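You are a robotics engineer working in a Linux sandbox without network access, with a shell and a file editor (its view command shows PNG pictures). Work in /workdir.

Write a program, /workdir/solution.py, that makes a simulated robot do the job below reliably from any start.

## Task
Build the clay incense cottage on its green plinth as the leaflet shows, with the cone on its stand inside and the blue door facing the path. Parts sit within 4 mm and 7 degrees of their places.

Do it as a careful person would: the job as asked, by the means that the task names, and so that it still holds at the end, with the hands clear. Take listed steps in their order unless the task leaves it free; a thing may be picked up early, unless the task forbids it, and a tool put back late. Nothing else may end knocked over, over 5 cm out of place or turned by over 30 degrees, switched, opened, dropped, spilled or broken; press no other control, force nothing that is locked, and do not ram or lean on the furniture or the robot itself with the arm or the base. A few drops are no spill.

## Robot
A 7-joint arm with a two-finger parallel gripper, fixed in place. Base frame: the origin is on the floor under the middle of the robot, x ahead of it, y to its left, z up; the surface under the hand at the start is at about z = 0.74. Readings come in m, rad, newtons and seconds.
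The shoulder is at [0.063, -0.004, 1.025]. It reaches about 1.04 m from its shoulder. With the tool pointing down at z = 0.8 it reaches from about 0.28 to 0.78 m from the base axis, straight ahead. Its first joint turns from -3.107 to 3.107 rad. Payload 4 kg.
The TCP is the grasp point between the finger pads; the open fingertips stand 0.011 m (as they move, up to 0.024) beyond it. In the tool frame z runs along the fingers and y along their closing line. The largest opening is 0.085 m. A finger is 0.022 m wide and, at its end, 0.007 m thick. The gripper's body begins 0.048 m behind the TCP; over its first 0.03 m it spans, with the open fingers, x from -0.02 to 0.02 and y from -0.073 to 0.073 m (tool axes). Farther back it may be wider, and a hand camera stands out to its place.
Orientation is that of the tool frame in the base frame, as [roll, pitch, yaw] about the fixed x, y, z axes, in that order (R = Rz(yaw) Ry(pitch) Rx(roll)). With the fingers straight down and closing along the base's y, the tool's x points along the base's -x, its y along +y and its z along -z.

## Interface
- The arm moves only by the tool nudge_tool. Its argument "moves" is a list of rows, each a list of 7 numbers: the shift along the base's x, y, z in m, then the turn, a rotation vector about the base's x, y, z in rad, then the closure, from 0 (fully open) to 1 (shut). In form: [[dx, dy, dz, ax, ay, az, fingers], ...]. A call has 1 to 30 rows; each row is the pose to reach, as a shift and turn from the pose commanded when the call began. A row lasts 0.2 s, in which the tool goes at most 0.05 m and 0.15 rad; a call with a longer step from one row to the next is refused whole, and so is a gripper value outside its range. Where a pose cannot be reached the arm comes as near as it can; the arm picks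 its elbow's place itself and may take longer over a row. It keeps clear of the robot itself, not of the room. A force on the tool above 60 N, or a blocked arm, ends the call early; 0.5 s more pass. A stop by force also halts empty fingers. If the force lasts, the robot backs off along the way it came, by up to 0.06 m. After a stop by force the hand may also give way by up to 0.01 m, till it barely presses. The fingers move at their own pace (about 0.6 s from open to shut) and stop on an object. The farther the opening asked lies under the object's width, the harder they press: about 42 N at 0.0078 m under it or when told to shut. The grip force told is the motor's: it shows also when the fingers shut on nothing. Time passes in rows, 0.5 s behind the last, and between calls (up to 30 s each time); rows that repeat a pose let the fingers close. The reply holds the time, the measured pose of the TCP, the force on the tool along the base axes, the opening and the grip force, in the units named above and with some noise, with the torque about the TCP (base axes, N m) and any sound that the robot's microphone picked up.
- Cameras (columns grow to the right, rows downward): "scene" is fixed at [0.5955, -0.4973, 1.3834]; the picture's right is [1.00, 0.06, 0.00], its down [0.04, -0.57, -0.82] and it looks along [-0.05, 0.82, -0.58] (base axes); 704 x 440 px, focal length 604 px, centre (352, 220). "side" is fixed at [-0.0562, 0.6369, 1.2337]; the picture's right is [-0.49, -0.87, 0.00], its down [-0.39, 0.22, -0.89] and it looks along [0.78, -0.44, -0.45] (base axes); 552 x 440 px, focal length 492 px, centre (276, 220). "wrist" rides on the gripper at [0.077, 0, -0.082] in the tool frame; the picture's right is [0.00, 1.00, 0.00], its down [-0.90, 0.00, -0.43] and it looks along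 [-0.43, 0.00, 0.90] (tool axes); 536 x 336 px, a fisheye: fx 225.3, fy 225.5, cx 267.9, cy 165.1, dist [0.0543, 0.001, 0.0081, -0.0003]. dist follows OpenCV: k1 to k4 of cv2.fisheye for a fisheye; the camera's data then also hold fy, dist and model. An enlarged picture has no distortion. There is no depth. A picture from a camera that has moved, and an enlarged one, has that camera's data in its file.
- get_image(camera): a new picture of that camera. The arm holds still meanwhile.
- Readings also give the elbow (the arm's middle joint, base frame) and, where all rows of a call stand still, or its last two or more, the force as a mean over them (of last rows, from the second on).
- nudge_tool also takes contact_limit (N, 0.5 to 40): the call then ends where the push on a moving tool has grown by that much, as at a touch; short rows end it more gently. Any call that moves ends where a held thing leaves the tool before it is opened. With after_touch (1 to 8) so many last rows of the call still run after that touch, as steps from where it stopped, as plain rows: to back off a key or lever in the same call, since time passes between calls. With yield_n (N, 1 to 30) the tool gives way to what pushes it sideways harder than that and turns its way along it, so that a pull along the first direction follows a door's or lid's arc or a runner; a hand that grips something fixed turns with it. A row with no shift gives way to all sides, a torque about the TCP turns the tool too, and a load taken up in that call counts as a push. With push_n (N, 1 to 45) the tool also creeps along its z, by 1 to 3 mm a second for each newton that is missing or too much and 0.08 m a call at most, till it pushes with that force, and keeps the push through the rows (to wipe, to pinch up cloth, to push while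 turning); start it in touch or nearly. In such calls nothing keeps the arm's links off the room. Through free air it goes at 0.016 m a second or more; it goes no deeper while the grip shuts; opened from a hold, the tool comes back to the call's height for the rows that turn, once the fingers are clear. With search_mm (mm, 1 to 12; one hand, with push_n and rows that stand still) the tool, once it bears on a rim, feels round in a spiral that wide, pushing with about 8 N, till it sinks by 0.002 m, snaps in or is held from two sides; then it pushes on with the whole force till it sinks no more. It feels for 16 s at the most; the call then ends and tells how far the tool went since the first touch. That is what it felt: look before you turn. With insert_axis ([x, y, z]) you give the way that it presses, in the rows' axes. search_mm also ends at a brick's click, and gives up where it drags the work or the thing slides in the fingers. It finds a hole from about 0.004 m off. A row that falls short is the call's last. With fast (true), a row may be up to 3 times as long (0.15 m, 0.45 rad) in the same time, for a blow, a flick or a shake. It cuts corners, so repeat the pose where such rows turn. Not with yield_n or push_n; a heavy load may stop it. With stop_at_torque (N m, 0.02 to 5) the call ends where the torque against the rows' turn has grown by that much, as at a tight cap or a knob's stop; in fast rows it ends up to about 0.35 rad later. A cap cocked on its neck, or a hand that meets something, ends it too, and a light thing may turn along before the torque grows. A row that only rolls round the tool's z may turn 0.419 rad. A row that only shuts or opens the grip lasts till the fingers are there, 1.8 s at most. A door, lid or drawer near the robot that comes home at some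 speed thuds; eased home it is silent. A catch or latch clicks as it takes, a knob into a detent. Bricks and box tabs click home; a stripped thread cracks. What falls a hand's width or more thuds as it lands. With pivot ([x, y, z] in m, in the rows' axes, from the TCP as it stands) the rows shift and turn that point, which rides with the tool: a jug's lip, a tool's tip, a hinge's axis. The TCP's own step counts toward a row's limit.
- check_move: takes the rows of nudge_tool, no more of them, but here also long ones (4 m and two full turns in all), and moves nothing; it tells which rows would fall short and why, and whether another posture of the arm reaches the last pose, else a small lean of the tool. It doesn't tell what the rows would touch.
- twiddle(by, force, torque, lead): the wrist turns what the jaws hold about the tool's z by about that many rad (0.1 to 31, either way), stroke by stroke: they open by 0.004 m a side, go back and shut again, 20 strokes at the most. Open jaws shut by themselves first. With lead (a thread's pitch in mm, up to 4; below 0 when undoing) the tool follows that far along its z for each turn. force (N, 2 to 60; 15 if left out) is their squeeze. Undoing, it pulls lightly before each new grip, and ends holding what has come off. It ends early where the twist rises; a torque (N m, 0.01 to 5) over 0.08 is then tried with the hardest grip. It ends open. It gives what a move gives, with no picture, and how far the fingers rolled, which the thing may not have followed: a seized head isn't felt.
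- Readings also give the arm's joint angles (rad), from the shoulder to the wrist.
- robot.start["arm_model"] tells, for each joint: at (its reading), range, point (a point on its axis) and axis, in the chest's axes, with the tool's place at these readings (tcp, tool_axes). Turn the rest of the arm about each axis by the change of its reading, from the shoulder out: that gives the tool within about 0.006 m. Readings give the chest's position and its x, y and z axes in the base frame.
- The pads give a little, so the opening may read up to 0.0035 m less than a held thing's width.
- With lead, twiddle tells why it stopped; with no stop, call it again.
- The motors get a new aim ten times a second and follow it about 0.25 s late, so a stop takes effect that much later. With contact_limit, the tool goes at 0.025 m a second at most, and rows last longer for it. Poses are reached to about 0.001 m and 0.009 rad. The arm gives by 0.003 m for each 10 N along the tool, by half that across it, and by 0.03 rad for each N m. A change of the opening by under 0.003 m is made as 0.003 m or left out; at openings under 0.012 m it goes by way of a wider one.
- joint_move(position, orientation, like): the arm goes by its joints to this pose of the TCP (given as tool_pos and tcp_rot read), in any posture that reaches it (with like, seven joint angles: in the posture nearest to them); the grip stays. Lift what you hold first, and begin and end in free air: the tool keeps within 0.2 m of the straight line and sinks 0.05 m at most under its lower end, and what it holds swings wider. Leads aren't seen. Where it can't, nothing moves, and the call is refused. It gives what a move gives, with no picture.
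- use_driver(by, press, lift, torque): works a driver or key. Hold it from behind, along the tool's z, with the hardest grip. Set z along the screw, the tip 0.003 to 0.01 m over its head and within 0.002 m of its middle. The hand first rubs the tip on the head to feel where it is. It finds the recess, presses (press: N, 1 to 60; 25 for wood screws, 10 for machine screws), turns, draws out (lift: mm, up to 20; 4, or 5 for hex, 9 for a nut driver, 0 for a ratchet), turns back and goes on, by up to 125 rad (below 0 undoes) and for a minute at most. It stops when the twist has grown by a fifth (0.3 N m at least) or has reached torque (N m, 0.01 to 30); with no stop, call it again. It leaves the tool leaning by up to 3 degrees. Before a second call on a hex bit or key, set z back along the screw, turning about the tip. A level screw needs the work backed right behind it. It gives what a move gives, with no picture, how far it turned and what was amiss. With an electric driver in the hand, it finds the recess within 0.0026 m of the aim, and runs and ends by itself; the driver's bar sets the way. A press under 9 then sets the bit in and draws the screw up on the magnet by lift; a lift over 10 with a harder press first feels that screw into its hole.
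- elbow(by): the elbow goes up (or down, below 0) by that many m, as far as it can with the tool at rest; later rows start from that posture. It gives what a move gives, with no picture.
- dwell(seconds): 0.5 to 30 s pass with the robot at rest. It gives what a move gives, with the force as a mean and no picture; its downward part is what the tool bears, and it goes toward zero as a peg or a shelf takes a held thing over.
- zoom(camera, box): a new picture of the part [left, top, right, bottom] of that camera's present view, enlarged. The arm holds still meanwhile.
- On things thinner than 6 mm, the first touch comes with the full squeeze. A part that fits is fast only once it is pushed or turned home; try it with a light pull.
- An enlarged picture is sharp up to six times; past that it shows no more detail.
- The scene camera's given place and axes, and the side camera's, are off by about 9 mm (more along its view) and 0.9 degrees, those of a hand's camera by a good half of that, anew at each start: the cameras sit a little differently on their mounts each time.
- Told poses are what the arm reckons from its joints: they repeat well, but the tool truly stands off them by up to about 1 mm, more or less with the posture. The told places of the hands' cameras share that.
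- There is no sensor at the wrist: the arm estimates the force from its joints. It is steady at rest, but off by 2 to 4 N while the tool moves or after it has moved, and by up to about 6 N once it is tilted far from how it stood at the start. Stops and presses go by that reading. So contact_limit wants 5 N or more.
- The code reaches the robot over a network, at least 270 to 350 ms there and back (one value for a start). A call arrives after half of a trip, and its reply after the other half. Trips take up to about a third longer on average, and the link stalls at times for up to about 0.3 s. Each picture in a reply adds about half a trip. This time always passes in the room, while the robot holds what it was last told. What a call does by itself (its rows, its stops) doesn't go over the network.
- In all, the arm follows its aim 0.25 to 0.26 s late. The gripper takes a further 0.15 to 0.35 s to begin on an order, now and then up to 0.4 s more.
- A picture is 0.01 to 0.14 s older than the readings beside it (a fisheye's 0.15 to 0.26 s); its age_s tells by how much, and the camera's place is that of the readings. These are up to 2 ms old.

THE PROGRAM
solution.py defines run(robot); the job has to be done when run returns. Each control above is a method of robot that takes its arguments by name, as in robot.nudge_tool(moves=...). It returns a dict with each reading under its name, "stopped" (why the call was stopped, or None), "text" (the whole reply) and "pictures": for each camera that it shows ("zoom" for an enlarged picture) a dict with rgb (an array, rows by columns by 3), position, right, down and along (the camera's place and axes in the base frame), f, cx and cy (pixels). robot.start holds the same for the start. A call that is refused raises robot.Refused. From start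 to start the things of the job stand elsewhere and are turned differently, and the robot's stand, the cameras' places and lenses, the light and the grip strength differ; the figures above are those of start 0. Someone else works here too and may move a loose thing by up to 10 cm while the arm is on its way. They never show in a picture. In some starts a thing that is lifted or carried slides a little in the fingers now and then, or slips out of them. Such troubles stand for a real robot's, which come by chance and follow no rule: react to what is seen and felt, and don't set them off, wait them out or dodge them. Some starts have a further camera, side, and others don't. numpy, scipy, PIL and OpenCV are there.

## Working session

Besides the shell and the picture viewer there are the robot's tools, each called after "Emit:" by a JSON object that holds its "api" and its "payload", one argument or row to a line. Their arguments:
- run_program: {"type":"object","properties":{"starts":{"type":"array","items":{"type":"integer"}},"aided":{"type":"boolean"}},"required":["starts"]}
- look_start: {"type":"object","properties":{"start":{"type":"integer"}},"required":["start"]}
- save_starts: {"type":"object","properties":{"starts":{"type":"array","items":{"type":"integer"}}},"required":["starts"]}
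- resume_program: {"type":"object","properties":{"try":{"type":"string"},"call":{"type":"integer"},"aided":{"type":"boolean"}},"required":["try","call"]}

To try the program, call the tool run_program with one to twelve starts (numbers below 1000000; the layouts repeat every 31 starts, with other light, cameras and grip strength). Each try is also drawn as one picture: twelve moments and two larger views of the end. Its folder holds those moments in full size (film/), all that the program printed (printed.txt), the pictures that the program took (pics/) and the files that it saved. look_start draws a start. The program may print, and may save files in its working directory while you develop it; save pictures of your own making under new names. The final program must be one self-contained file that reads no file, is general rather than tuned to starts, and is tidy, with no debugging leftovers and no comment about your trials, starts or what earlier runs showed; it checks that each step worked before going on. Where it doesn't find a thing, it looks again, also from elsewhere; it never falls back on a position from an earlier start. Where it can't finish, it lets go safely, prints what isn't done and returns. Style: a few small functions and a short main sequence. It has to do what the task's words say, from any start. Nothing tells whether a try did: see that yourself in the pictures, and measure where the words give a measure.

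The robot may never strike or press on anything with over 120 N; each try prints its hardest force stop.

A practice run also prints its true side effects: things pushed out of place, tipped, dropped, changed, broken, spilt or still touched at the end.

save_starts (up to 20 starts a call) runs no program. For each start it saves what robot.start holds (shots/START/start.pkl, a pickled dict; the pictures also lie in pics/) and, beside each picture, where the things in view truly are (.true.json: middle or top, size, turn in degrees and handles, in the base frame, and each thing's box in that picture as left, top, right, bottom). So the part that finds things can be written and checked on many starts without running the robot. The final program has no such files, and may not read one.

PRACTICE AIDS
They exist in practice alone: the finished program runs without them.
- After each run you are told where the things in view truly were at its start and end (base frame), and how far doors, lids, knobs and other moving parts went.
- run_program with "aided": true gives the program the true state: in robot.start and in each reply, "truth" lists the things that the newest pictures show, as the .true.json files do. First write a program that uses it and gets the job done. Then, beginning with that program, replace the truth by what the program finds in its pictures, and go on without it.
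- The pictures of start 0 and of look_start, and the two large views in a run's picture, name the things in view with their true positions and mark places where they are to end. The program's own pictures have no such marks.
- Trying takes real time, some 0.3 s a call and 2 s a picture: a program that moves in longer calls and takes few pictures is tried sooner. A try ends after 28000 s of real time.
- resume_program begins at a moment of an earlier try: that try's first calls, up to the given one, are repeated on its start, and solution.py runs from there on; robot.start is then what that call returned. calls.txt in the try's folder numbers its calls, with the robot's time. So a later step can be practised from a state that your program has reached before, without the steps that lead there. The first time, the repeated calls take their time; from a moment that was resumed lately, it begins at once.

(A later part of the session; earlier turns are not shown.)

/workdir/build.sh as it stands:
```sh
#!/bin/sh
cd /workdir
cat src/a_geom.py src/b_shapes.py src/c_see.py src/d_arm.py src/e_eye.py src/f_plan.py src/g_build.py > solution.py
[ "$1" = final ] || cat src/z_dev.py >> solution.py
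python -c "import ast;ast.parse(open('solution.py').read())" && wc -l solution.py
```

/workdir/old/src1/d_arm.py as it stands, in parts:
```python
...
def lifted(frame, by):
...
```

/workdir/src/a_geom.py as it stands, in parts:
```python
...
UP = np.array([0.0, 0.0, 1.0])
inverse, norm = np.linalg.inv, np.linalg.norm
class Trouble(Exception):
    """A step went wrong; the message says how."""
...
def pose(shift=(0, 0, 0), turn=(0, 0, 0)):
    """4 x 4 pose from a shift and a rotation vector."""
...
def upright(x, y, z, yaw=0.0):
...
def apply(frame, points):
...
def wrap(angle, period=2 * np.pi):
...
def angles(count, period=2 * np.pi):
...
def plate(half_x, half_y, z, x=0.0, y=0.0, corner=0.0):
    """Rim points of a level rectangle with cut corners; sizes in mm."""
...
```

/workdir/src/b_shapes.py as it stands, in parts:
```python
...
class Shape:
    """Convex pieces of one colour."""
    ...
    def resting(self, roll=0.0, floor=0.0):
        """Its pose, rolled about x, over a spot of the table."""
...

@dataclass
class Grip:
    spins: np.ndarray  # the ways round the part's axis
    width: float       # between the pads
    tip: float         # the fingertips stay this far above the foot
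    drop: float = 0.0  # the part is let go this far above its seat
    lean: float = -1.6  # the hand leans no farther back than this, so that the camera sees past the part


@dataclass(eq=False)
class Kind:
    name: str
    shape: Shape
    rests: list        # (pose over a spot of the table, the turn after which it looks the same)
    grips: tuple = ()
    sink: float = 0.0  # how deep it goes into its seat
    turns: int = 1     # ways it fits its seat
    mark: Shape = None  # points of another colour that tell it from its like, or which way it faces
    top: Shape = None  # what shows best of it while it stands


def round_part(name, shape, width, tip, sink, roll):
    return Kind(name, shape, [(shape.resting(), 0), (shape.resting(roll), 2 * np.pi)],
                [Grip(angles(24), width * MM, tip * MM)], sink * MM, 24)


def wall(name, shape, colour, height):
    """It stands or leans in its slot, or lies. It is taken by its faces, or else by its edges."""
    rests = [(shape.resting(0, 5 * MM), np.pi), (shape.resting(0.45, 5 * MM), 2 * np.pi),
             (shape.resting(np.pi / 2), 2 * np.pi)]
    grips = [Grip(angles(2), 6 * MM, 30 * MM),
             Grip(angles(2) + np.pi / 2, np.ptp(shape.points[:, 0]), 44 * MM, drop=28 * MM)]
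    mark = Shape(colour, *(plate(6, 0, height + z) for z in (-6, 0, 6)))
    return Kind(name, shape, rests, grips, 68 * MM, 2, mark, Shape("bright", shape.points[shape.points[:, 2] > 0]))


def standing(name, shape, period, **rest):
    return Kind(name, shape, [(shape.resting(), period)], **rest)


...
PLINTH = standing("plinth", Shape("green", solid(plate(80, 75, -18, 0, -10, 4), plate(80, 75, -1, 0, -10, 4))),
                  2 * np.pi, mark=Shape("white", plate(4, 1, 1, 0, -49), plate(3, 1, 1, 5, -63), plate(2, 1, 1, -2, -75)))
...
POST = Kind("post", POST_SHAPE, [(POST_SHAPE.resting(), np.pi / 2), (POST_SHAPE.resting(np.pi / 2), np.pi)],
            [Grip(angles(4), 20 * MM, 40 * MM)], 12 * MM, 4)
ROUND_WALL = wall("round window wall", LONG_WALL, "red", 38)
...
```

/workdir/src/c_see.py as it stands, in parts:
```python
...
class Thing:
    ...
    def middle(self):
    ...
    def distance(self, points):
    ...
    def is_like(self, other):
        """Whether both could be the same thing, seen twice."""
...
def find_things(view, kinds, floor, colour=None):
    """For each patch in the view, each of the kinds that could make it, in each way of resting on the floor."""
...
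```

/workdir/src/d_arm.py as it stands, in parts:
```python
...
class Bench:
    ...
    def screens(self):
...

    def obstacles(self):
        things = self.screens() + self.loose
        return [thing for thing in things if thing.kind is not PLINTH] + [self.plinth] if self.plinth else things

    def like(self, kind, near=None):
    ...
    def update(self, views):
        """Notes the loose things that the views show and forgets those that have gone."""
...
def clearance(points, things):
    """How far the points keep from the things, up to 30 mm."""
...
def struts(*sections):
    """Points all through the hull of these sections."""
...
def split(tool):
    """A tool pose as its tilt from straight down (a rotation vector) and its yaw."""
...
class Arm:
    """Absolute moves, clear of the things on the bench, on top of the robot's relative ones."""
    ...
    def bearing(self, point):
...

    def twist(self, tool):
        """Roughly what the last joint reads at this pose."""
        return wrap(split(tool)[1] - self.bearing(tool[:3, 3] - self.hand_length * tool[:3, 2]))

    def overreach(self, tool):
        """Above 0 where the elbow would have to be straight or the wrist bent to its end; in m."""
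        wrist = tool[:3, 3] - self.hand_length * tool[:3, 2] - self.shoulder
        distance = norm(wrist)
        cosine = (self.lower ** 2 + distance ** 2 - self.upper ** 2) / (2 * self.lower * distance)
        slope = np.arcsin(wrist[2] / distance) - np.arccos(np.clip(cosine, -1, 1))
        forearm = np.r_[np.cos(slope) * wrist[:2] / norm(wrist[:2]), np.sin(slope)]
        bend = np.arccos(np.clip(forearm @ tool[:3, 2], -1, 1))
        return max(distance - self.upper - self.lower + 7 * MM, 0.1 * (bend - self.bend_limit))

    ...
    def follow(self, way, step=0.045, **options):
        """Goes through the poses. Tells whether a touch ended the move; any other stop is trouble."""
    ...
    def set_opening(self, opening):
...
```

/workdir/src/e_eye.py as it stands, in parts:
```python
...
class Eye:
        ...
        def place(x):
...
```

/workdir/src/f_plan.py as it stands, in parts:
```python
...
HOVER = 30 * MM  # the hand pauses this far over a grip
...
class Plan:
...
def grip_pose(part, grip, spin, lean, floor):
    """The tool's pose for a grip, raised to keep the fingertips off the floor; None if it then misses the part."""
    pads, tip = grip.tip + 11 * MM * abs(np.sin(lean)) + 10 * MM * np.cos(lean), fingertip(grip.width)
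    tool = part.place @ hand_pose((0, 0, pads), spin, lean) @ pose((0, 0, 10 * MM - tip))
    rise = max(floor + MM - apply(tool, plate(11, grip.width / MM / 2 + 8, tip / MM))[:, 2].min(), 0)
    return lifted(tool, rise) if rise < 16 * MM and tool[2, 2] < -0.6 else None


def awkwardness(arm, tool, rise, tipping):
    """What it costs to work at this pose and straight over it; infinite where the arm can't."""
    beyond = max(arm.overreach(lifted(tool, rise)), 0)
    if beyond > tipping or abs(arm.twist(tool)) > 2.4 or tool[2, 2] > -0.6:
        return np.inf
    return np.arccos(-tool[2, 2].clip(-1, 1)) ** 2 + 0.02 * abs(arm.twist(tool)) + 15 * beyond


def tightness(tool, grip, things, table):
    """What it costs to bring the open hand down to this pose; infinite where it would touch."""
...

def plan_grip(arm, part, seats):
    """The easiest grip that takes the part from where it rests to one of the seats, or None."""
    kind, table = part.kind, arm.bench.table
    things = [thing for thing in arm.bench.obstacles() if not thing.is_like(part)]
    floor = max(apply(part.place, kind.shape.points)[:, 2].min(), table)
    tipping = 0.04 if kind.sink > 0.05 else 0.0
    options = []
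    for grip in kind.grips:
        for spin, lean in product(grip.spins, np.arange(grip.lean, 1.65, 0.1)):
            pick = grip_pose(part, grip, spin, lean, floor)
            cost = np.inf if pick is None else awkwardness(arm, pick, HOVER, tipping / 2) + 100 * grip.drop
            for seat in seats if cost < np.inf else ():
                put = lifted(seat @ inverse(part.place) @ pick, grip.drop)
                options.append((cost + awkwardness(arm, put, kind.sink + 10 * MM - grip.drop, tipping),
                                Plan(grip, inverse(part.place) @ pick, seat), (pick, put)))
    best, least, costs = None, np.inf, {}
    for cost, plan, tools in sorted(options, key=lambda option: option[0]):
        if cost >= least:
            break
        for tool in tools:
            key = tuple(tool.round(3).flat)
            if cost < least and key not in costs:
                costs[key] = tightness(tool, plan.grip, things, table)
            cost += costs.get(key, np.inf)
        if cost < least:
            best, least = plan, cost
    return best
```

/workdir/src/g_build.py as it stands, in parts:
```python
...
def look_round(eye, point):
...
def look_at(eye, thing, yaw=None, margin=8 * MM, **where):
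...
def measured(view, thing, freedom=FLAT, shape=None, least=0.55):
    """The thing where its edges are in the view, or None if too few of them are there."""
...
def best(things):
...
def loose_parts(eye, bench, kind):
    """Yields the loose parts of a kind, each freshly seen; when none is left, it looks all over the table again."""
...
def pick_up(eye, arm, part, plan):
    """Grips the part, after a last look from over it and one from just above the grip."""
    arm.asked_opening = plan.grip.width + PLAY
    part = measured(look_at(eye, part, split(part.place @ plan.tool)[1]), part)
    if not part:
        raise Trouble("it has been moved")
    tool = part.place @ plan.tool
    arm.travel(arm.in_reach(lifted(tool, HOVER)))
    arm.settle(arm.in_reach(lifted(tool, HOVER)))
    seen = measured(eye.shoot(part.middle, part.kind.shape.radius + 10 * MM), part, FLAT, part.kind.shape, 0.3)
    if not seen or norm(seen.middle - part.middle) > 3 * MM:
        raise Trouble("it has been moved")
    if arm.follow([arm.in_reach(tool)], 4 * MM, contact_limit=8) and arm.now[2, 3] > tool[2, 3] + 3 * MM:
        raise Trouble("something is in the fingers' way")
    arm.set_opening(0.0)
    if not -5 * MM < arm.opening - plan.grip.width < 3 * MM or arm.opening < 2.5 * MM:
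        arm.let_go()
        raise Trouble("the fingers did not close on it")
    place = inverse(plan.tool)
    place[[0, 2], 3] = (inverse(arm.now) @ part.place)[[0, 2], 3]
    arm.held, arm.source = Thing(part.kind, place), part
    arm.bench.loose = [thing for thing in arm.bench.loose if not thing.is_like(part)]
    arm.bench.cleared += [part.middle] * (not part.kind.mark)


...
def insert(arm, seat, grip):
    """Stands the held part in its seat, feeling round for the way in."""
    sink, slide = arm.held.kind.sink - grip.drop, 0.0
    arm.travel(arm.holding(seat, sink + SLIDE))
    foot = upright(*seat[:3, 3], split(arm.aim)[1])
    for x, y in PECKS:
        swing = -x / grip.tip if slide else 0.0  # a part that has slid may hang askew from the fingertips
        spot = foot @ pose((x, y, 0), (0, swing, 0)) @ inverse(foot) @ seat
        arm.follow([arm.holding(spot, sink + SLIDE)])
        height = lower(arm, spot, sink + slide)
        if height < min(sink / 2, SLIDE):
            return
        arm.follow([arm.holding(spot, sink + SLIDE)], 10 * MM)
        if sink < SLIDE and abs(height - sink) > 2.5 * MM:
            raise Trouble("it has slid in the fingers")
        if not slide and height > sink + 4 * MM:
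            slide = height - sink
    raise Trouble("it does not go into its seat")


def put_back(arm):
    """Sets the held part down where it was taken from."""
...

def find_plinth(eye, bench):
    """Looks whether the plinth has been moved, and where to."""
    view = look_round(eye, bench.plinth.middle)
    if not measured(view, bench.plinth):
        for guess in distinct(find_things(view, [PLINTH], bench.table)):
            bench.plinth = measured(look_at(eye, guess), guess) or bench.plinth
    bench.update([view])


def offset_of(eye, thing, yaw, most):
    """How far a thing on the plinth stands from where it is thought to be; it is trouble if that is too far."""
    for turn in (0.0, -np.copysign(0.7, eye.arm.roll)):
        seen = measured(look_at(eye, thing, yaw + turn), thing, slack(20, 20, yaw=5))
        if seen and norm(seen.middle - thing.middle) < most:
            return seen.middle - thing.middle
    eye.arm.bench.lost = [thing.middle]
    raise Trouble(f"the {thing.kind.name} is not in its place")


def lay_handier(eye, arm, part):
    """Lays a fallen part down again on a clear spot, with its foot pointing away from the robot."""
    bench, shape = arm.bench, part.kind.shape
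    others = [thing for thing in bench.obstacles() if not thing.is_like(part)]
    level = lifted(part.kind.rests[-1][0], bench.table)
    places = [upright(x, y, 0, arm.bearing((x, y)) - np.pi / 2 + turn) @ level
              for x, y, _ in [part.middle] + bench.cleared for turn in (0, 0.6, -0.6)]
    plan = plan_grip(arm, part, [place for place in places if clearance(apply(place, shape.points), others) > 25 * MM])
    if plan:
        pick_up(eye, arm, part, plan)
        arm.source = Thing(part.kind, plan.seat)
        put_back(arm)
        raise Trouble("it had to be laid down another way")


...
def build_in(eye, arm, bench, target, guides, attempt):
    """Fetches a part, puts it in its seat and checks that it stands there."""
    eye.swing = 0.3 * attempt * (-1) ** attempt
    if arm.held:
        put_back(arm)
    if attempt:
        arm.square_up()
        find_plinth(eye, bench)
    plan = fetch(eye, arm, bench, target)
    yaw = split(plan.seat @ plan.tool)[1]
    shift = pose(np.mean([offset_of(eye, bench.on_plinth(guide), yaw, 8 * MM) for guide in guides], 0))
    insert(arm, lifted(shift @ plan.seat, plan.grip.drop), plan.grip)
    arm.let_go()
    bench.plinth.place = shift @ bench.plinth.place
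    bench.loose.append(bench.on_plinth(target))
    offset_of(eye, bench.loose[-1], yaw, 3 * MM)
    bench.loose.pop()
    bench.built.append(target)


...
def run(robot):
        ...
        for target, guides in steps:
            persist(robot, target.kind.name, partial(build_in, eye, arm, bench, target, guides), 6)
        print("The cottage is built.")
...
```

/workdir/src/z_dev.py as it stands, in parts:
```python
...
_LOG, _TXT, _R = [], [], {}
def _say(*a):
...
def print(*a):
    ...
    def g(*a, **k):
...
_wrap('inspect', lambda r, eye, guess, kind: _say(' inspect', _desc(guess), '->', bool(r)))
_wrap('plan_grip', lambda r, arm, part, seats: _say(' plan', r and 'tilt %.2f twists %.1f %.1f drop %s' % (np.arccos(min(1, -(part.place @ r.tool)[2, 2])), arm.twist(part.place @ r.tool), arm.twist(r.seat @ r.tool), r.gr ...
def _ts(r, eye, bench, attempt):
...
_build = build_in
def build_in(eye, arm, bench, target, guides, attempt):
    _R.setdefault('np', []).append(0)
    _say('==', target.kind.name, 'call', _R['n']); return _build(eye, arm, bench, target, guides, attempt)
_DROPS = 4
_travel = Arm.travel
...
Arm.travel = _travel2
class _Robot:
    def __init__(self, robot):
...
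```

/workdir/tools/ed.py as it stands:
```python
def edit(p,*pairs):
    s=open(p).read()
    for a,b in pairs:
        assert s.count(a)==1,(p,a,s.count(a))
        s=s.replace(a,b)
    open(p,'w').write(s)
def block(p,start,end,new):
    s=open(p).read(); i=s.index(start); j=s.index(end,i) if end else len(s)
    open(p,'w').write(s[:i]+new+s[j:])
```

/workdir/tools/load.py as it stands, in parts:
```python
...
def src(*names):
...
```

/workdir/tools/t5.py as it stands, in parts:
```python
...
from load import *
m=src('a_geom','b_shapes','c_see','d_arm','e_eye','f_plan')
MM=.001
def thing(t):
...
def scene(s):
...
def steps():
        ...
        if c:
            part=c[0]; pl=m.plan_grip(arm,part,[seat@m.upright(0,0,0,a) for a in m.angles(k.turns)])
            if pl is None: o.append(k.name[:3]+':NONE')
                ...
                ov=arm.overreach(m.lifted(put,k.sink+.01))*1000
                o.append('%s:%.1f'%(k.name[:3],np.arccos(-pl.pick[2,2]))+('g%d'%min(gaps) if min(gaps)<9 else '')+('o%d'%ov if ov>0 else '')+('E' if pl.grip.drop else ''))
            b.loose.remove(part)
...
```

View /workdir/tmp/m.png

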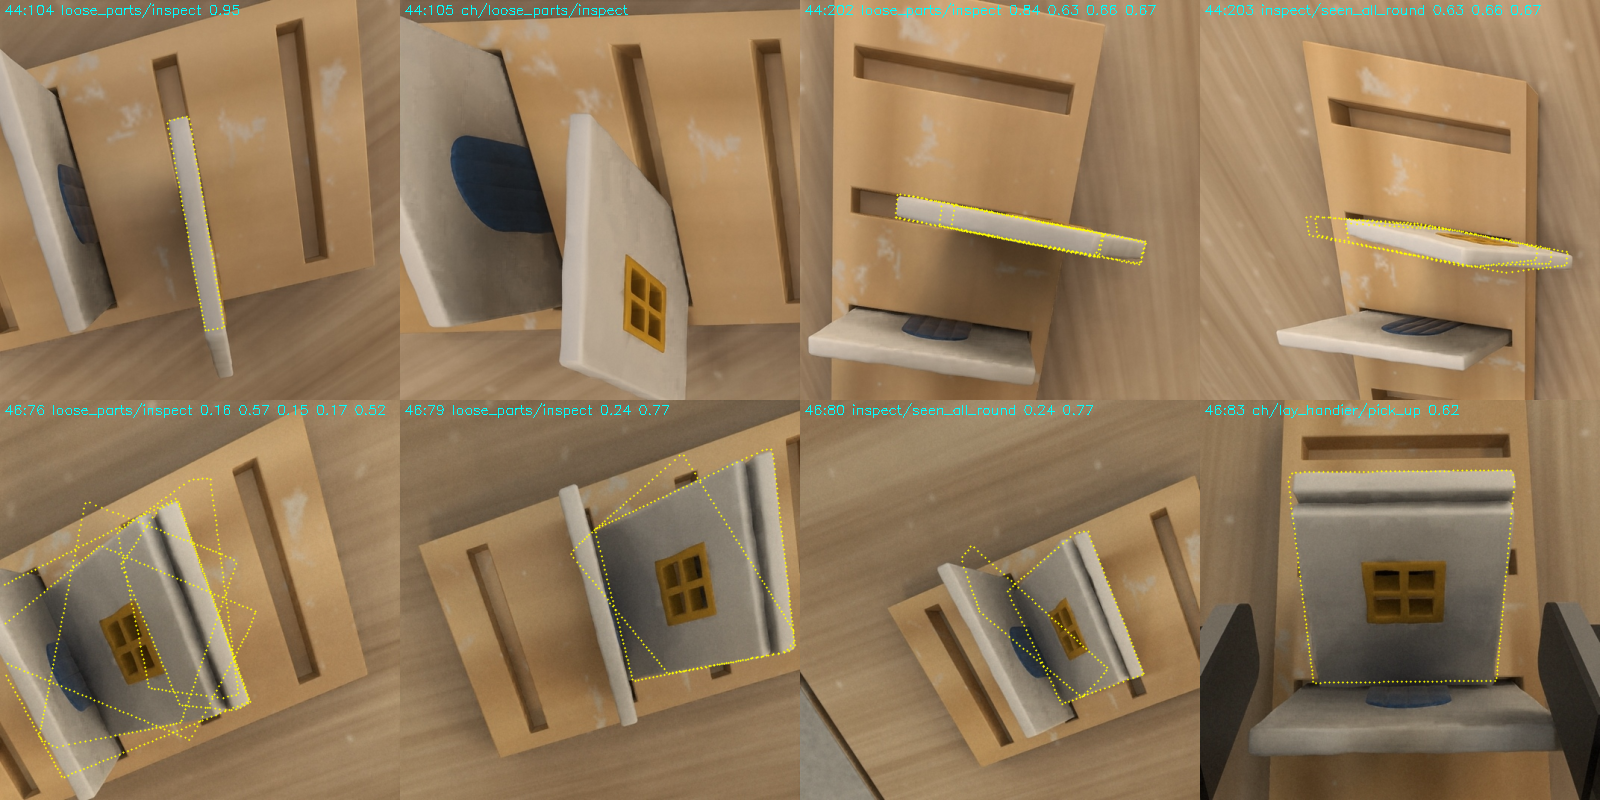

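```bash
cd /workdir && ls runs | wc -l; grep -H -E "slipped|left the tool|has slid" runs/*/printed.txt | grep -v "^runs/018" | cut -c1-170; grep -H -B3 -E "left the tool" runs/*/log.txt | cut -c1-330 | tail -40
```

```text
61
runs/011_start0/printed.txt:stopped in row 5: the held thing left the tool; the commanded pose is now the measured one
runs/016_start10/printed.txt:386 post: it has slid in the fingers
runs/017_start14/printed.txt:384 post: it has slid in the fingers
runs/017_start34/printed.txt:372 post: it has slid in the fingers
runs/017_start34/printed.txt:894 roof: it has slid in the fingers
runs/017_start36/printed.txt:259 post: it has slid in the fingers
runs/018_start49/log.txt- 496.3 == round window wall call 278
runs/018_start49/log.txt- 500.7    #67 find_plinth/look_round FAILED plinth q0.52 d 
runs/018_start49/log.txt- 504.4    #68 find_plinth FAILED plinth q0.53 d 
runs/018_start49/log.txt: 518.0    !! 288 stopped in row 6: the held thing left the tool; the commanded pose is now the measured one t axes: [[1.0, 0.0, 0.0], [0.0, 1.0, 0.0], [0.0, 0.0, 1.0]] stopped in row 6: the held thing left the tool; the commanded pose is now the measured one [ 0.5  0.9 -1.   1.3  0.8  1.3 -0.9] [0.371 0.
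runs/018_start49/log.txt: 518.0 PRINT round window wall: stopped in row 6: the held thing left the tool; the commanded pose is now the measured one
```

```bash
cd /workdir && awk '$1>490 && $1<560' runs/018_start49/log.txt | cut -c1-420; ls runs | tr '\n' ' '; grep -c "" runs/*/calls.txt | wc -l; grep -H "left the tool" runs/*/calls.txt | head
```

```text
 496.3 PRINT round window wall: DROPPED from 43, 0 aside
 496.3 == round window wall call 278
 500.7    #67 find_plinth/look_round FAILED plinth q0.52 d 
 504.4    #68 find_plinth FAILED plinth q0.53 d 
 518.0    !! 288 stopped in row 6: the held thing left the tool; the commanded pose is now the measured one t axes: [[1.0, 0.0, 0.0], [0.0, 1.0, 0.0], [0.0, 0.0, 1.0]] stopped in row 6: the held thing left the tool; the commanded pose is now the measured one [ 0.5  0.9 -1.   1.3  0.8  1.3 -0.9] [0.371 0.461 0.884] 0.0 [1. 2. 0.]
 518.0 PRINT round window wall: stopped in row 6: the held thing left the tool; the commanded pose is now the measured one
 518.0 == round window wall call 288
 522.3    #70 find_plinth/look_round FAILED plinth q0.54 d 
 526.2    #71 find_plinth FAILED plinth q0.52 d 
 541.5    #73 loose_parts/inspect round window wall [0.397 0.531 0.776] y51 q0.99 err [ 18. 120.  33.] y-80.0 t90 d [-0.  -0.2  0. ]
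 548.8  inspect round window wall [0.397 0.532 0.776] y50 q0.76 err [ 18. 121.  33.] y-80.0 t90 -> False
 553.5    #75 loose_parts/inspect round window wall [0.359 0.552 0.776] y51 q0.76 err [-20. 141.  33.] y-80.0 t90 d [-0.4 -0.8  0. ]
002_start0 004_start0 005_start0 006_start0 007_start0 008_start0 009_start0 010_start0 011_start0 012_start1 012_start2 012_start3 012_start4 012_start5 012_start6 013_start10 013_start11 013_start12 013_start13 013_start5 013_start7 013_start8 013_start9 014_start5 014_start6 015_start0 015_start1 015_start2 015_start3 015_start4 015_start7 015_start8 015_start9 016_start10 016_start11 016_start12 016_start13 016_start14 016_start15 016_start16 016_start17 016_start18 016_start19 016_start2 016_start4 017_start10 017_start14 017_start18 017_start32 017_start34 017_start36 017_start38 017_start42 018_start43 018_start44 018_start45 018_start46 018_start47 018_start48 018_start49 018_start50 61
```

```bash
cd /workdir && awk '$1>759 && $1<910' runs/018_start49/log.txt | cut -c1-170 | head -30
```

```text
 759.3 PRINT square window wall: DROPPED from 80, 0 aside
 759.3 == square window wall call 411
 763.7    #103 find_plinth/look_round plinth [0.607 0.372 0.747] y126 q0.55 err [-2. -2. -3.] y126.0 t0 d [-0.9 -0.2  0. ]
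 777.6    #105 loose_parts/inspect square window wall [0.402 0.517 0.776] y51 q0.95 err [ 41. 102.   3.] y-129.0 t180 d [-0.8 -1.4  0. ]
 782.7  inspect round window wall [0.407 0.523 0.776] y50 q0.82 err [-167.  175.  -15.] y126.0 t0 -> False
 799.3    #109 loose_parts/inspect square window wall [0.36  0.413 0.776] y51 q0.88 err [-1. -2.  3.] y-129.0 t180 d [ 0.1 -0.2  0. ]
 803.8  inspect square window wall [0.362 0.417 0.776] y50 q0.75 err [1. 2. 3.] y-129.0 t180 -> False
 889.4    #126 loose_parts/inspect square window wall [0.36  0.413 0.776] y52 q0.89 err [-1. -2.  3.] y-129.0 t180 d [0.3 0.  0. ]
 894.0  inspect square window wall [0.361 0.414 0.776] y50 q0.77 err [ 0. -1.  3.] y-129.0 t180 -> False
 898.3    #128 loose_parts/inspect square window wall [0.402 0.517 0.776] y51 q0.95 err [ 41. 102.   3.] y-129.0 t180 d [-0.7 -1.2  0. ]
 903.3  inspect round window wall [0.406 0.522 0.776] y50 q0.87 err [-168.  174.  -15.] y126.0 t0 -> False
 907.4 PRINT square window wall: none is to be seen where the hand can take it
 907.4 == square window wall call 495
```

```bash
cd /workdir && python tools/show.py 49:109 49:110 49:106 
```

```text
(no output)
```

View /workdir/tmp/m.png

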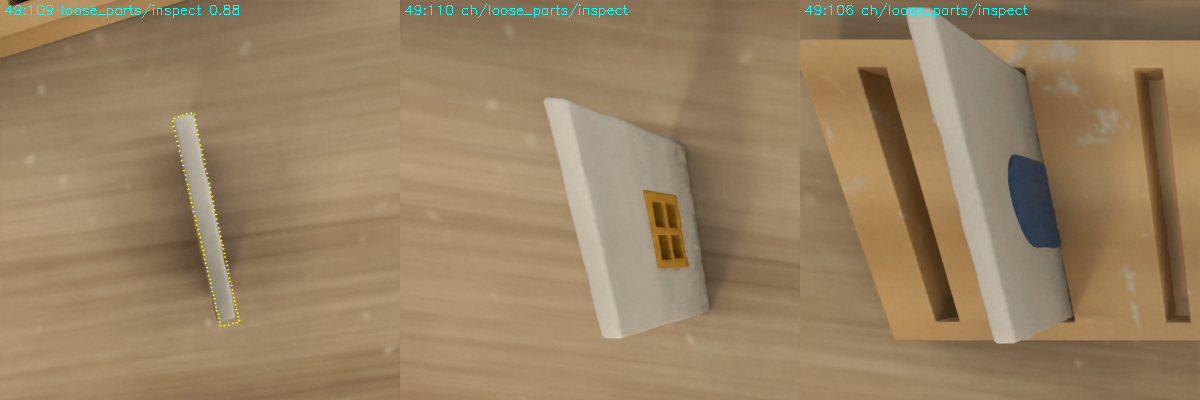

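```bash
cd /workdir && mkdir -p old/v4 && cp src/*.py old/v4/ && python - <<'E'
import sys; sys.path.insert(0,'tools')
from ed import *
block('src/b_shapes.py','@dataclass\nclass Grip','def standing(', '''@dataclass
class Grip:
    spins: np.ndarray   # the ways round the part's axis
    width: float        # between the pads
    tip: float          # the fingertips stay this far above the foot
    lean: float = -1.6  # the hand leans no farther back than this
    roll: float = 0.0   # about the fingers' own direction


@dataclass(eq=False)
class Kind:
    name: str
    shape: Shape
    rests: list         # (pose over a spot of the table, the turn after which it looks the same)
    grips: tuple = ()   # the first builds it in, the others move it when it has fallen
    sink: float = 0.0   # how deep it goes into its seat
    turns: int = 1      # ways it fits its seat
    mark: Shape = None  # points of another colour that tell it from its like, or which way it faces
    top: Shape = None   # what shows best of it while it stands


def round_part(name, shape, width, tip, sink, roll):
    """It stands or lies. Where it has rolled against something, it is taken by its ends."""
    height = shape.points[:, 2].max()
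    grips = [Grip(angles(24), width * MM, above * MM) for above in (tip, 2)]
    grips += [Grip(angles(24), height, height / 2 - 11 * MM, np.pi / 2, side * np.pi / 2) for side in (-1, 1)]
    return Kind(name, shape, [(shape.resting(), 0), (shape.resting(roll), 2 * np.pi)], grips, sink * MM, 24)


def wall(name, shape, colour, height):
    """It stands or leans in its slot, or lies. It is taken by its faces, or else by its edges."""
    rests = [(shape.resting(0, 5 * MM), np.pi), (shape.resting(0.45, 5 * MM), 2 * np.pi),
             (shape.resting(np.pi / 2), 2 * np.pi)]
    grips = [Grip(angles(2), 6 * MM, 30 * MM), Grip(angles(2) + np.pi / 2, np.ptp(shape.points[:, 0]), 25 * MM)]
    mark = Shape(colour, *(plate(6, 0, height + z) for z in (-6, 0, 6)))
    return Kind(name, shape, rests, grips, 68 * MM, 2, mark, Shape("bright", shape.points[shape.points[:, 2] > 0]))


''')
edit('src/b_shapes.py',("[Grip(angles(4), 20 * MM, 40 * MM)], 12 * MM, 4)","[Grip(angles(4), 20 * MM, tip * MM) for tip in (40, 30)], 12 * MM, 4)"))
edit('src/d_arm.py',('''    def twist(self, tool):
        """Roughly what the last joint reads at this pose."""
        return wrap(split(tool)[1] - self.bearing(tool[:3, 3] - self.hand_length * tool[:3, 2]))
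''','''    def wrist(self, tool):
        return tool[:3, 3] - self.hand_length * tool[:3, 2]

    def twist(self, tool):
        """Roughly what the last joint reads at this pose."""
        return wrap(split(tool)[1] - self.bearing(self.wrist(tool)))
'''),("wrist = tool[:3, 3] - self.hand_length * tool[:3, 2] - self.shoulder","wrist = self.wrist(tool) - self.shoulder"),
('''    def obstacles(self):
        things = self.screens() + self.loose
        return [thing for thing in things if thing.kind is not PLINTH] + [self.plinth] if self.plinth else things
''','''    def obstacles(self, but=None):
        things = [thing for thing in self.screens() + self.loose if not (but and thing.is_like(but))]
        return [thing for thing in things if thing.kind is not PLINTH] + [self.plinth] if self.plinth else things
'''))
edit('src/f_plan.py',("pose((0, 0, 10 * MM - tip))","pose((0, 0, 10 * MM - tip), (0, 0, grip.roll))"),
('''    beyond = max(arm.overreach(lifted(tool, rise)), 0)
    if beyond > tipping or abs(arm.twist(tool)) > 2.4 or tool[2, 2] > -0.6:''','''    beyond, cramped = max(arm.overreach(lifted(tool, rise)), 0), norm((arm.wrist(tool) - arm.shoulder)[:2]) < 0.26
    if cramped or beyond > tipping or abs(arm.twist(tool)) > 2.4 or tool[2, 2] > -0.6:'''))
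block('src/f_plan.py','def plan_grip','    best, least, costs', '''def plan_grip(arm, part, grips, seats, sink=0.0):
    """The easiest grip that takes the part from where it rests to one of the seats, or None."""
    things, table = arm.bench.obstacles(part), arm.bench.table
    floor = max(apply(part.place, part.kind.shape.points)[:, 2].min(), table)
    tipping = 0.04 if sink > 0.05 else 0.0
    options = []
    for grip in grips:
        for spin, lean in product(grip.spins, np.arange(grip.lean, 1.65, 0.1)):
            pick = grip_pose(part, grip, spin, lean, floor)
            cost = np.inf if pick is None else awkwardness(arm, pick, HOVER, tipping / 2)
            for seat in seats if cost < np.inf else ():
                put = seat @ inverse(part.place) @ pick
                options.append((cost + awkwardness(arm, put, sink + 10 * MM, tipping),
                                Plan(grip, inverse(part.place) @ pick, seat), (pick, put)))
''')
edit('src/g_build.py',("norm(seen.middle - part.middle) > 3 * MM","norm(seen.middle - part.middle) > 5 * MM"),
("sink, slide = arm.held.kind.sink - grip.drop, 0.0","sink, slide = arm.held.kind.sink, 0.0"),
("lifted(shift @ plan.seat, plan.grip.drop)","shift @ plan.seat"),
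("target, guides), 6)","target, guides), 8)"))
block('src/g_build.py','def find_plinth','def offset_of','''def find_plinth(eye, bench):
    """Looks whether the plinth has been moved, and where to."""
    view = look_round(eye, bench.plinth.middle)
    guesses = [bench.plinth] + find_things(view, [PLINTH], bench.table)
    seen = best(measured(view, guess, least=0.3) for guess in guesses)
    if seen and norm(seen.middle - bench.plinth.middle) > 4 * MM:
        bench.plinth = measured(look_at(eye, seen), seen, least=0.3) or seen
    bench.update([view])


''')
block('src/g_build.py','def lay_handier','def build_in','''def roomy_spots(arm, part):
    """The three spots of the table, between those known to bear things, with the most room at an easy reach."""
    bench = arm.bench
    ends = np.array(list(combinations([part.middle, bench.plinth.middle] + bench.cleared, 2)))
    spots = np.vstack(np.linspace(ends[:, 0], ends[:, 1], 7)) * [1, 1, 0] + (bench.table + 10 * MM) * UP
    spots = np.unique(spots.round(2), axis=0)
    others = bench.obstacles(part)
    room = np.array([min(thing.distance(spot[None]) for thing in others) for spot in spots]) - part.kind.shape.radius
    ease = np.minimum(room, 0.07) - 0.2 * abs(norm((spots - arm.shoulder)[:, :2], axis=1) - 0.6)
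    return [spots[i, :2] for i in np.argsort(-ease)[:3] if room[i] > 15 * MM]


def plan_handier(arm, part):
    """A plan to move a part to a roomy spot: onto its foot, or else with its foot pointing away from the robot."""
    kind, spots = part.kind, roomy_spots(arm, part)
    for rest, turns in ((kind.shape.resting(), angles(12)), (kind.rests[-1][0], (0, 0.6, -0.6))):
        places = [upright(*spot, arm.bench.table, arm.bearing(spot) - np.pi / 2 + turn) @ rest
                  for spot, turn in product(spots, turns)]
        plan = plan_grip(arm, part, kind.grips[1:], places)
        if plan:
            return plan


def fetch(eye, arm, bench, target):
    """Takes up a part for this place, and gives the plan by which it is held."""
    kind = target.kind
    seats = [bench.plinth.place @ target.place @ upright(0, 0, 0, turn) for turn in angles(kind.turns)]
    for part in loose_parts(eye, bench, kind):
        if part.place[2, 2] > 0.7 and (plan := plan_grip(arm, part, kind.grips[:1], seats, kind.sink)):
            pick_up(eye, arm, part, plan)
            return plan
        if plan := plan_handier(arm, part):
            pick_up(eye, arm, part, plan)
            arm.source = Thing(kind, plan.seat)
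            put_back(arm)
            raise Trouble("it had to be set down in a handier way first")
    raise Trouble("none is to be seen where the hand can take it")


''')
edit('src/z_dev.py',("lambda r, arm, part, seats: _say(' plan', r and 'tilt %.2f twists %.1f %.1f drop %s' % (np.arccos(min(1, -(part.place @ r.tool)[2, 2])), arm.twist(part.place @ r.tool), arm.twist(r.seat @ r.tool), r.grip.drop)))",
"lambda r, arm, part, *a: _say(' plan', r and 'tilt %.2f twists %.1f %.1f width %.0f seat %s up %.1f' % (np.arccos(min(1, -(part.place @ r.tool)[2, 2])), arm.twist(part.place @ r.tool), arm.twist(r.seat @ r.tool), r.grip.width * 1000, r.seat[:3, 3], r.seat[2, 2])))"))
edit('tools/t5.py',("pl=m.plan_grip(arm,part,[seat@m.upright(0,0,0,a) for a in m.angles(k.turns)])","pl=m.plan_grip(arm,part,k.grips[:1],[seat@m.upright(0,0,0,a) for a in m.angles(k.turns)],k.sink)"),("+('E' if pl.grip.drop else '')",""),("m=src('a_geom','b_shapes','c_see','d_arm','e_eye','f_plan')","m=src()"))
E
ls shots | tr '\n' ' '; cat > tools/t12.py <<'E'
"""offline: fallen parts -> chain of plans"""
import sys; sys.path.insert(0,'tools')
from t5 import *
import collections
rng=np.random.default_rng(int(sys.argv[1])); C=collections.defaultdict(list); tmax=0
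for s in map(int,sys.argv[2:]):
    st,b,v=scene(s); arm=m.Arm(types.SimpleNamespace(start=st),b)
    for k,loc in steps():
        c=[t for t in b.loose if t.kind is k]; seat=b.plinth.place@loc
        if not c: b.built.append(m.Thing(k,loc)); continue
        part=c[0]; b.loose.remove(part); b.cleared+=[part.middle]*(not k.mark)
        if k is not m.ROOF:
            for _ in range(200):
                p=part.middle+(b.plinth.middle-part.middle)*rng.uniform()+rng.normal(0,.08,3)
                f=m.Thing(k,m.upright(p[0],p[1],b.table,rng.uniform(0,6.28))@k.rests[-1][0])
                pts=m.apply(f.place,m.struts(k.shape.points[::3]))
                if m.clearance(pts,b.obstacles())>0: break
            gap=m.clearance(pts,b.obstacles())*1000; r=np.linalg.norm((f.middle-arm.shoulder)[:2]); o=''
            for n in range(4):
                t0=time.time()
                if f.place[2,2]>.7 and m.plan_grip(arm,f,k.grips[:1],[seat@m.upright(0,0,0,a) for a in m.angles(k.turns)],k.sink): o+='!'; break
                pl=m.plan_handier(arm,f); tmax=max(tmax,time.time()-t0)
                if not pl: o+='X(r%.2f g%.0f n%d)'%(r,gap,len(m.roomy_spots(arm,f))); break
                f=m.Thing(k,pl.seat); o+='S' if f.stands else 'E' if pl.grip.roll else 'L'
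            C[k.name].append(o)
        b.built.append(m.Thing(k,loc))
for k,v in C.items(): print(k,dict(collections.Counter(v)))
print(tmax)
E
(python tools/t12.py 0 0 1 2 3 4 5 6 7 8 9 > tmp/a.txt 2>&1 &  python tools/t12.py 1 10 11 12 13 14 15 16 17 18 19 > tmp/b.txt 2>&1; wait); cat tmp/a.txt tmp/b.txt
```

```text
0 1 10 11 12 13 14 15 16 17 18 19 2 3 31 32 33 34 35 36 37 38 39 4 40 41 42 43 44 45 46 47 48 49 5 50 6 7 8 9 stand {'S!': 7, 'ES!': 2, 'ELLL': 1}
cone {'LS!': 2, 'EEEE': 1, 'ELLL': 2, 'S!': 4, 'ES!': 1}
post {'S!': 19, 'X(r0.63 g22 n3)': 1, 'LS!': 6, 'X(r0.65 g30 n3)': 3, 'X(r0.50 g29 n3)': 1, 'X(r0.69 g30 n3)': 1, 'X(r0.55 g30 n3)': 1, 'X(r0.81 g30 n3)': 1, 'X(r0.59 g30 n3)': 1, 'X(r0.84 g30 n3)': 1, 'LLLL': 3, 'X(r0.42 g14 n3)': 1, 'X(r0.49 g21 n3)': 1}
round window wall {'X(r0.61 g13 n3)': 1, 'S!': 5, 'LS!': 3, 'X(r0.54 g4 n3)': 1}
square window wall {'LS!': 3, 'X(r0.79 g20 n3)': 1, 'S!': 9, 'X(r0.65 g30 n3)': 1, 'X(r0.53 g17 n3)': 1, 'X(r0.52 g16 n3)': 1, 'X(r0.67 g14 n3)': 1, 'X(r0.45 g27 n3)': 1, 'X(r0.42 g6 n3)': 1, 'X(r0.59 g25 n3)': 1}
door wall {'X(r0.78 g0 n3)': 1, 'LS!': 3, 'X(r0.49 g2 n3)': 1, 'S!': 4, 'X(r0.65 g4 n3)': 1}
chimney {'X(r0.59 g9 n3)': 1, 'S!': 4, 'ES!': 1, 'LS!': 1, 'X(r0.48 g3 n3)': 1, 'X(r0.50 g10 n3)': 1, 'X(r0.76 g5 n3)': 1}
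0.9582891464233398
stand {'ES!': 2, 'S!': 6, 'EELL': 1, 'ELLL': 1}
cone {'LLLL': 3, 'ELLL': 1, 'S!': 4, 'X(r0.71 g8 n3)': 1, 'ES!': 1}
post {'X(r0.70 g4 n3)': 1, 'S!': 16, 'LLLL': 5, 'X(r0.69 g4 n3)': 1, 'X(r0.58 g13 n3)': 1, 'LS!': 3, 'X(r0.74 g30 n3)': 1, 'X(r0.81 g2 n2)': 1, 'LLS!': 1, 'X(r0.74 g7 n3)': 1, 'X(r0.75 g30 n3)': 1, 'X(r0.76 g30 n3)': 1, 'X(r0.77 g13 n3)': 1, 'X(r0.79 g30 n3)': 1, 'X(r0.71 g16 n3)': 1, 'X(r0.58 g1 n3)': 1, 'X(r0.79 g3 n3)': 1, 'X(r0.65 g27 n3)': 1, 'X(r0.64 g6 n3)': 1}
round window wall {'X(r0.60 g0 n3)': 1, 'S!': 2, 'X(r0.38 g0 n3)': 1, 'X(r0.50 g2 n3)': 1, 'X(r0.51 g0 n3)': 1, 'X(r0.63 g5 n3)': 1, 'X(r0.48 g5 n3)': 1, 'X(r0.62 g6 n3)': 1, 'LS!': 1}
square window wall {'S!': 8, 'X(r0.44 g21 n3)': 1, 'X(r0.54 g15 n3)': 1, 'X(r0.52 g24 n3)': 1, 'X(r0.43 g22 n3)': 1, 'X(r0.38 g5 n3)': 1, 'LLLL': 1, 'LS!': 2, 'X(r0.48 g30 n3)': 1, 'X(r0.58 g27 n3)': 1, 'X(r0.49 g30 n3)': 1, 'X(r0.51 g3 n3)': 1}
door wall {'S!': 6, 'X(r0.52 g9 n3)': 1, 'X(r0.74 g12 n3)': 1, 'X(r0.56 g11 n3)': 1, 'LS!': 1}
chimney {'S!': 4, 'ES!': 2, 'X(r0.39 g3 n3)': 1, 'LS!': 3}
0.9922165870666504
```

```bash
cd /workdir && python - <<'E'
import sys; sys.path.insert(0,'tools')
from ed import *
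block('src/g_build.py','def plan_handier','def fetch','''def plan_handier(arm, part):
    """A plan to stand a part on a roomy spot, or else to lay it there so that it can be stood up next."""
    kind, grips = part.kind, part.kind.grips[1:]
    spots = [upright(*spot, arm.bench.table, turn) for spot, turn in product(roomy_spots(arm, part), angles(12))]
    stand_up = partial(plan_grip, arm, grips=grips, seats=[spot @ kind.shape.resting() for spot in spots])
    lying = (spot @ kind.rests[-1][0] for spot in spots)
    return stand_up(part) or plan_grip(arm, part, grips, [place for place in lying if stand_up(Thing(kind, place))])


''')
edit('tools/t12.py',("            gap=","            if k is m.POST and f.place[:2,2]@f.middle[:2]>.1: f.place=f.place@m.pose(2*k.shape.middle,(0,np.pi,0))\n            gap="),
("if not pl: o+=","if not pl:\n                    why=collections.Counter()\n                    for g in k.grips[1:]:\n                        for sp,le in m.product(g.spins,np.arange(g.lean,1.65,.1)):\n                            t=m.grip_pose(f,g,sp,le,b.table)\n                            if t is not None: why['a' if m.awkwardness(arm,t,.03,0)==np.inf else 't' if m.tightness(t,g,b.obstacles(),b.table)==np.inf else 'ok']+=1\n                    o+=' '.join('%s%d'%x for x in why.items())\n                    o+="))
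E
(python tools/t12.py 0 0 1 2 3 4 5 6 7 8 9 > tmp/a.txt 2>&1 &  python tools/t12.py 1 10 11 12 13 14 15 16 17 18 19 > tmp/b.txt 2>&1; wait); cat tmp/a.txt tmp/b.txt
```

```text
stand {'S!': 7, 'LS!': 2, 'ES!': 1}
cone {'LS!': 2, 'ES!': 4, 'S!': 4}
post {'S!': 26, 'LS!': 10, 't10 a10X(r0.63 g22 n3)': 1, 't19 a1X(r0.50 g29 n3)': 1, 'a20X(r0.81 g30 n3)': 1, 't20X(r0.42 g14 n3)': 1}
round window wall {'t20X(r0.61 g13 n3)': 1, 'S!': 5, 'LS!': 4}
square window wall {'LS!': 5, 'a20X(r0.79 g20 n3)': 1, 'S!': 9, 't12 a8X(r0.53 g17 n3)': 1, 'a12 t8X(r0.52 g16 n3)': 1, 't6 a14X(r0.67 g14 n3)': 1, 't20X(r0.45 g27 n3)': 1, 'a15 t5X(r0.59 g25 n3)': 1}
door wall {'a10 t10X(r0.78 g0 n3)': 1, 'LS!': 3, 't20X(r0.49 g2 n3)': 1, 'S!': 4, 'a16 t4X(r0.65 g4 n3)': 1}
chimney {'a94 t58X(r0.59 g9 n3)': 1, 'S!': 4, 'ES!': 1, 'LS!': 1, 'a56 t96X(r0.48 g3 n3)': 1, 't81 a71X(r0.50 g10 n3)': 1, 't24 a128X(r0.76 g5 n3)': 1}
13.433427810668945
stand {'ES!': 4, 'S!': 6}
cone {'ES!': 3, 'LS!': 2, 'S!': 4, 'a122 t8X(r0.71 g8 n3)': 1}
post {'t20X(r0.70 g4 n3)': 1, 'S!': 18, 't10 a10X(r0.69 g4 n3)': 1, 'LS!': 11, 't20X(r0.58 g13 n3)': 1, 'a20X(r0.21 g30 n3)': 1, 'a20X(r0.81 g2 n2)': 1, 'a20X(r0.75 g30 n3)': 1, 'a20X(r0.77 g13 n3)': 1, 'a20X(r0.22 g30 n3)': 1, 't20X(r0.58 g1 n3)': 1, 'a13 t7X(r0.79 g3 n3)': 1, 't19 a1X(r0.64 g6 n3)': 1}
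round window wall {'t10 a10X(r0.60 g0 n3)': 1, 'S!': 2, 't20X(r0.38 g0 n3)': 1, 't20X(r0.50 g2 n3)': 1, 'LS!': 2, 't19 ok1X(r0.63 g5 n3)': 1, 't20X(r0.48 g5 n3)': 1, 't10 a10X(r0.62 g6 n3)': 1}
square window wall {'S!': 8, 'a10 t10X(r0.44 g21 n3)': 1, 't20X(r0.54 g15 n3)': 1, 'a12 t8X(r0.52 g24 n3)': 1, 't20X(r0.43 g22 n3)': 1, 't15 a5X(r0.38 g5 n3)': 1, 'LS!': 5, 'a14 t6X(r0.58 g27 n3)': 1, 'a12 t8X(r0.51 g3 n3)': 1}
door wall {'S!': 6, 't20X(r0.52 g9 n3)': 1, 'a20X(r0.74 g12 n3)': 1, 't11 a9X(r0.56 g11 n3)': 1, 'LS!': 1}
chimney {'S!': 4, 'ES!': 3, 't102 a50X(r0.39 g3 n3)': 1, 'LS!': 2}
17.05438733100891
```

```bash
cd /workdir && python - <<'E'
import sys; sys.path.insert(0,'tools')
from ed import *
block('src/b_shapes.py','def round_part','def wall','''def by_ends(shape, spins):
    """Grips from foot to top, for a part that lies with its side against something."""
    height = shape.points[:, 2].max()
    return [Grip(spins, height, height / 2 - 11 * MM, np.pi / 2, side * np.pi / 2) for side in (-1, 1)]


def round_part(name, shape, width, tip, sink, roll):
    grips = [Grip(angles(24), width * MM, above * MM) for above in (tip, 2)] + by_ends(shape, angles(24))
    return Kind(name, shape, [(shape.resting(), 0), (shape.resting(roll), 2 * np.pi)], grips, sink * MM, 24)


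''')
edit('src/b_shapes.py',("""    grips = [Grip(angles(2), 6 * MM, 30 * MM), Grip(angles(2) + np.pi / 2, np.ptp(shape.points[:, 0]), 25 * MM)]
""","""    across = angles(2) + np.pi / 2
    grips = [Grip(angles(2), 6 * MM, 30 * MM), Grip(across, np.ptp(shape.points[:, 0]), 25 * MM)]
    grips += by_ends(shape, across)
"""))
block('src/z_dev.py','_DROPS = 4','class _Robot','''_DROPS = 3
_travel, _follow = Arm.travel, Arm.follow
def _travel2(self, goal):
    k = self.held and self.held.kind
    if not k or _R.get('src') is self.source or len(self.bench.built) not in _R['drops']: return _travel(self, goal)
    _R['src'] = self.source; _R['drops'].remove(len(self.bench.built)); rng = _R['rng']; ways = []
    self.follow = ways.append; _travel(self, goal); del self.follow
    way = ways[0]; n = int(rng.uniform(0, .9) * len(way)) + 1
    self.follow(way[:n]); self.held = None; self.set_opening(self.opening + .006); self.robot.dwell(seconds=1.0)
    self.bench.lost = [self.now[:3, 3]]
    raise Trouble('DROPPED at %d/%d %s' % (n, len(way), self.now[:3, 3]))
Arm.travel = _travel2
''')
E
./build.sh && python -c "import solution"
```

```text
1230 solution.py
```

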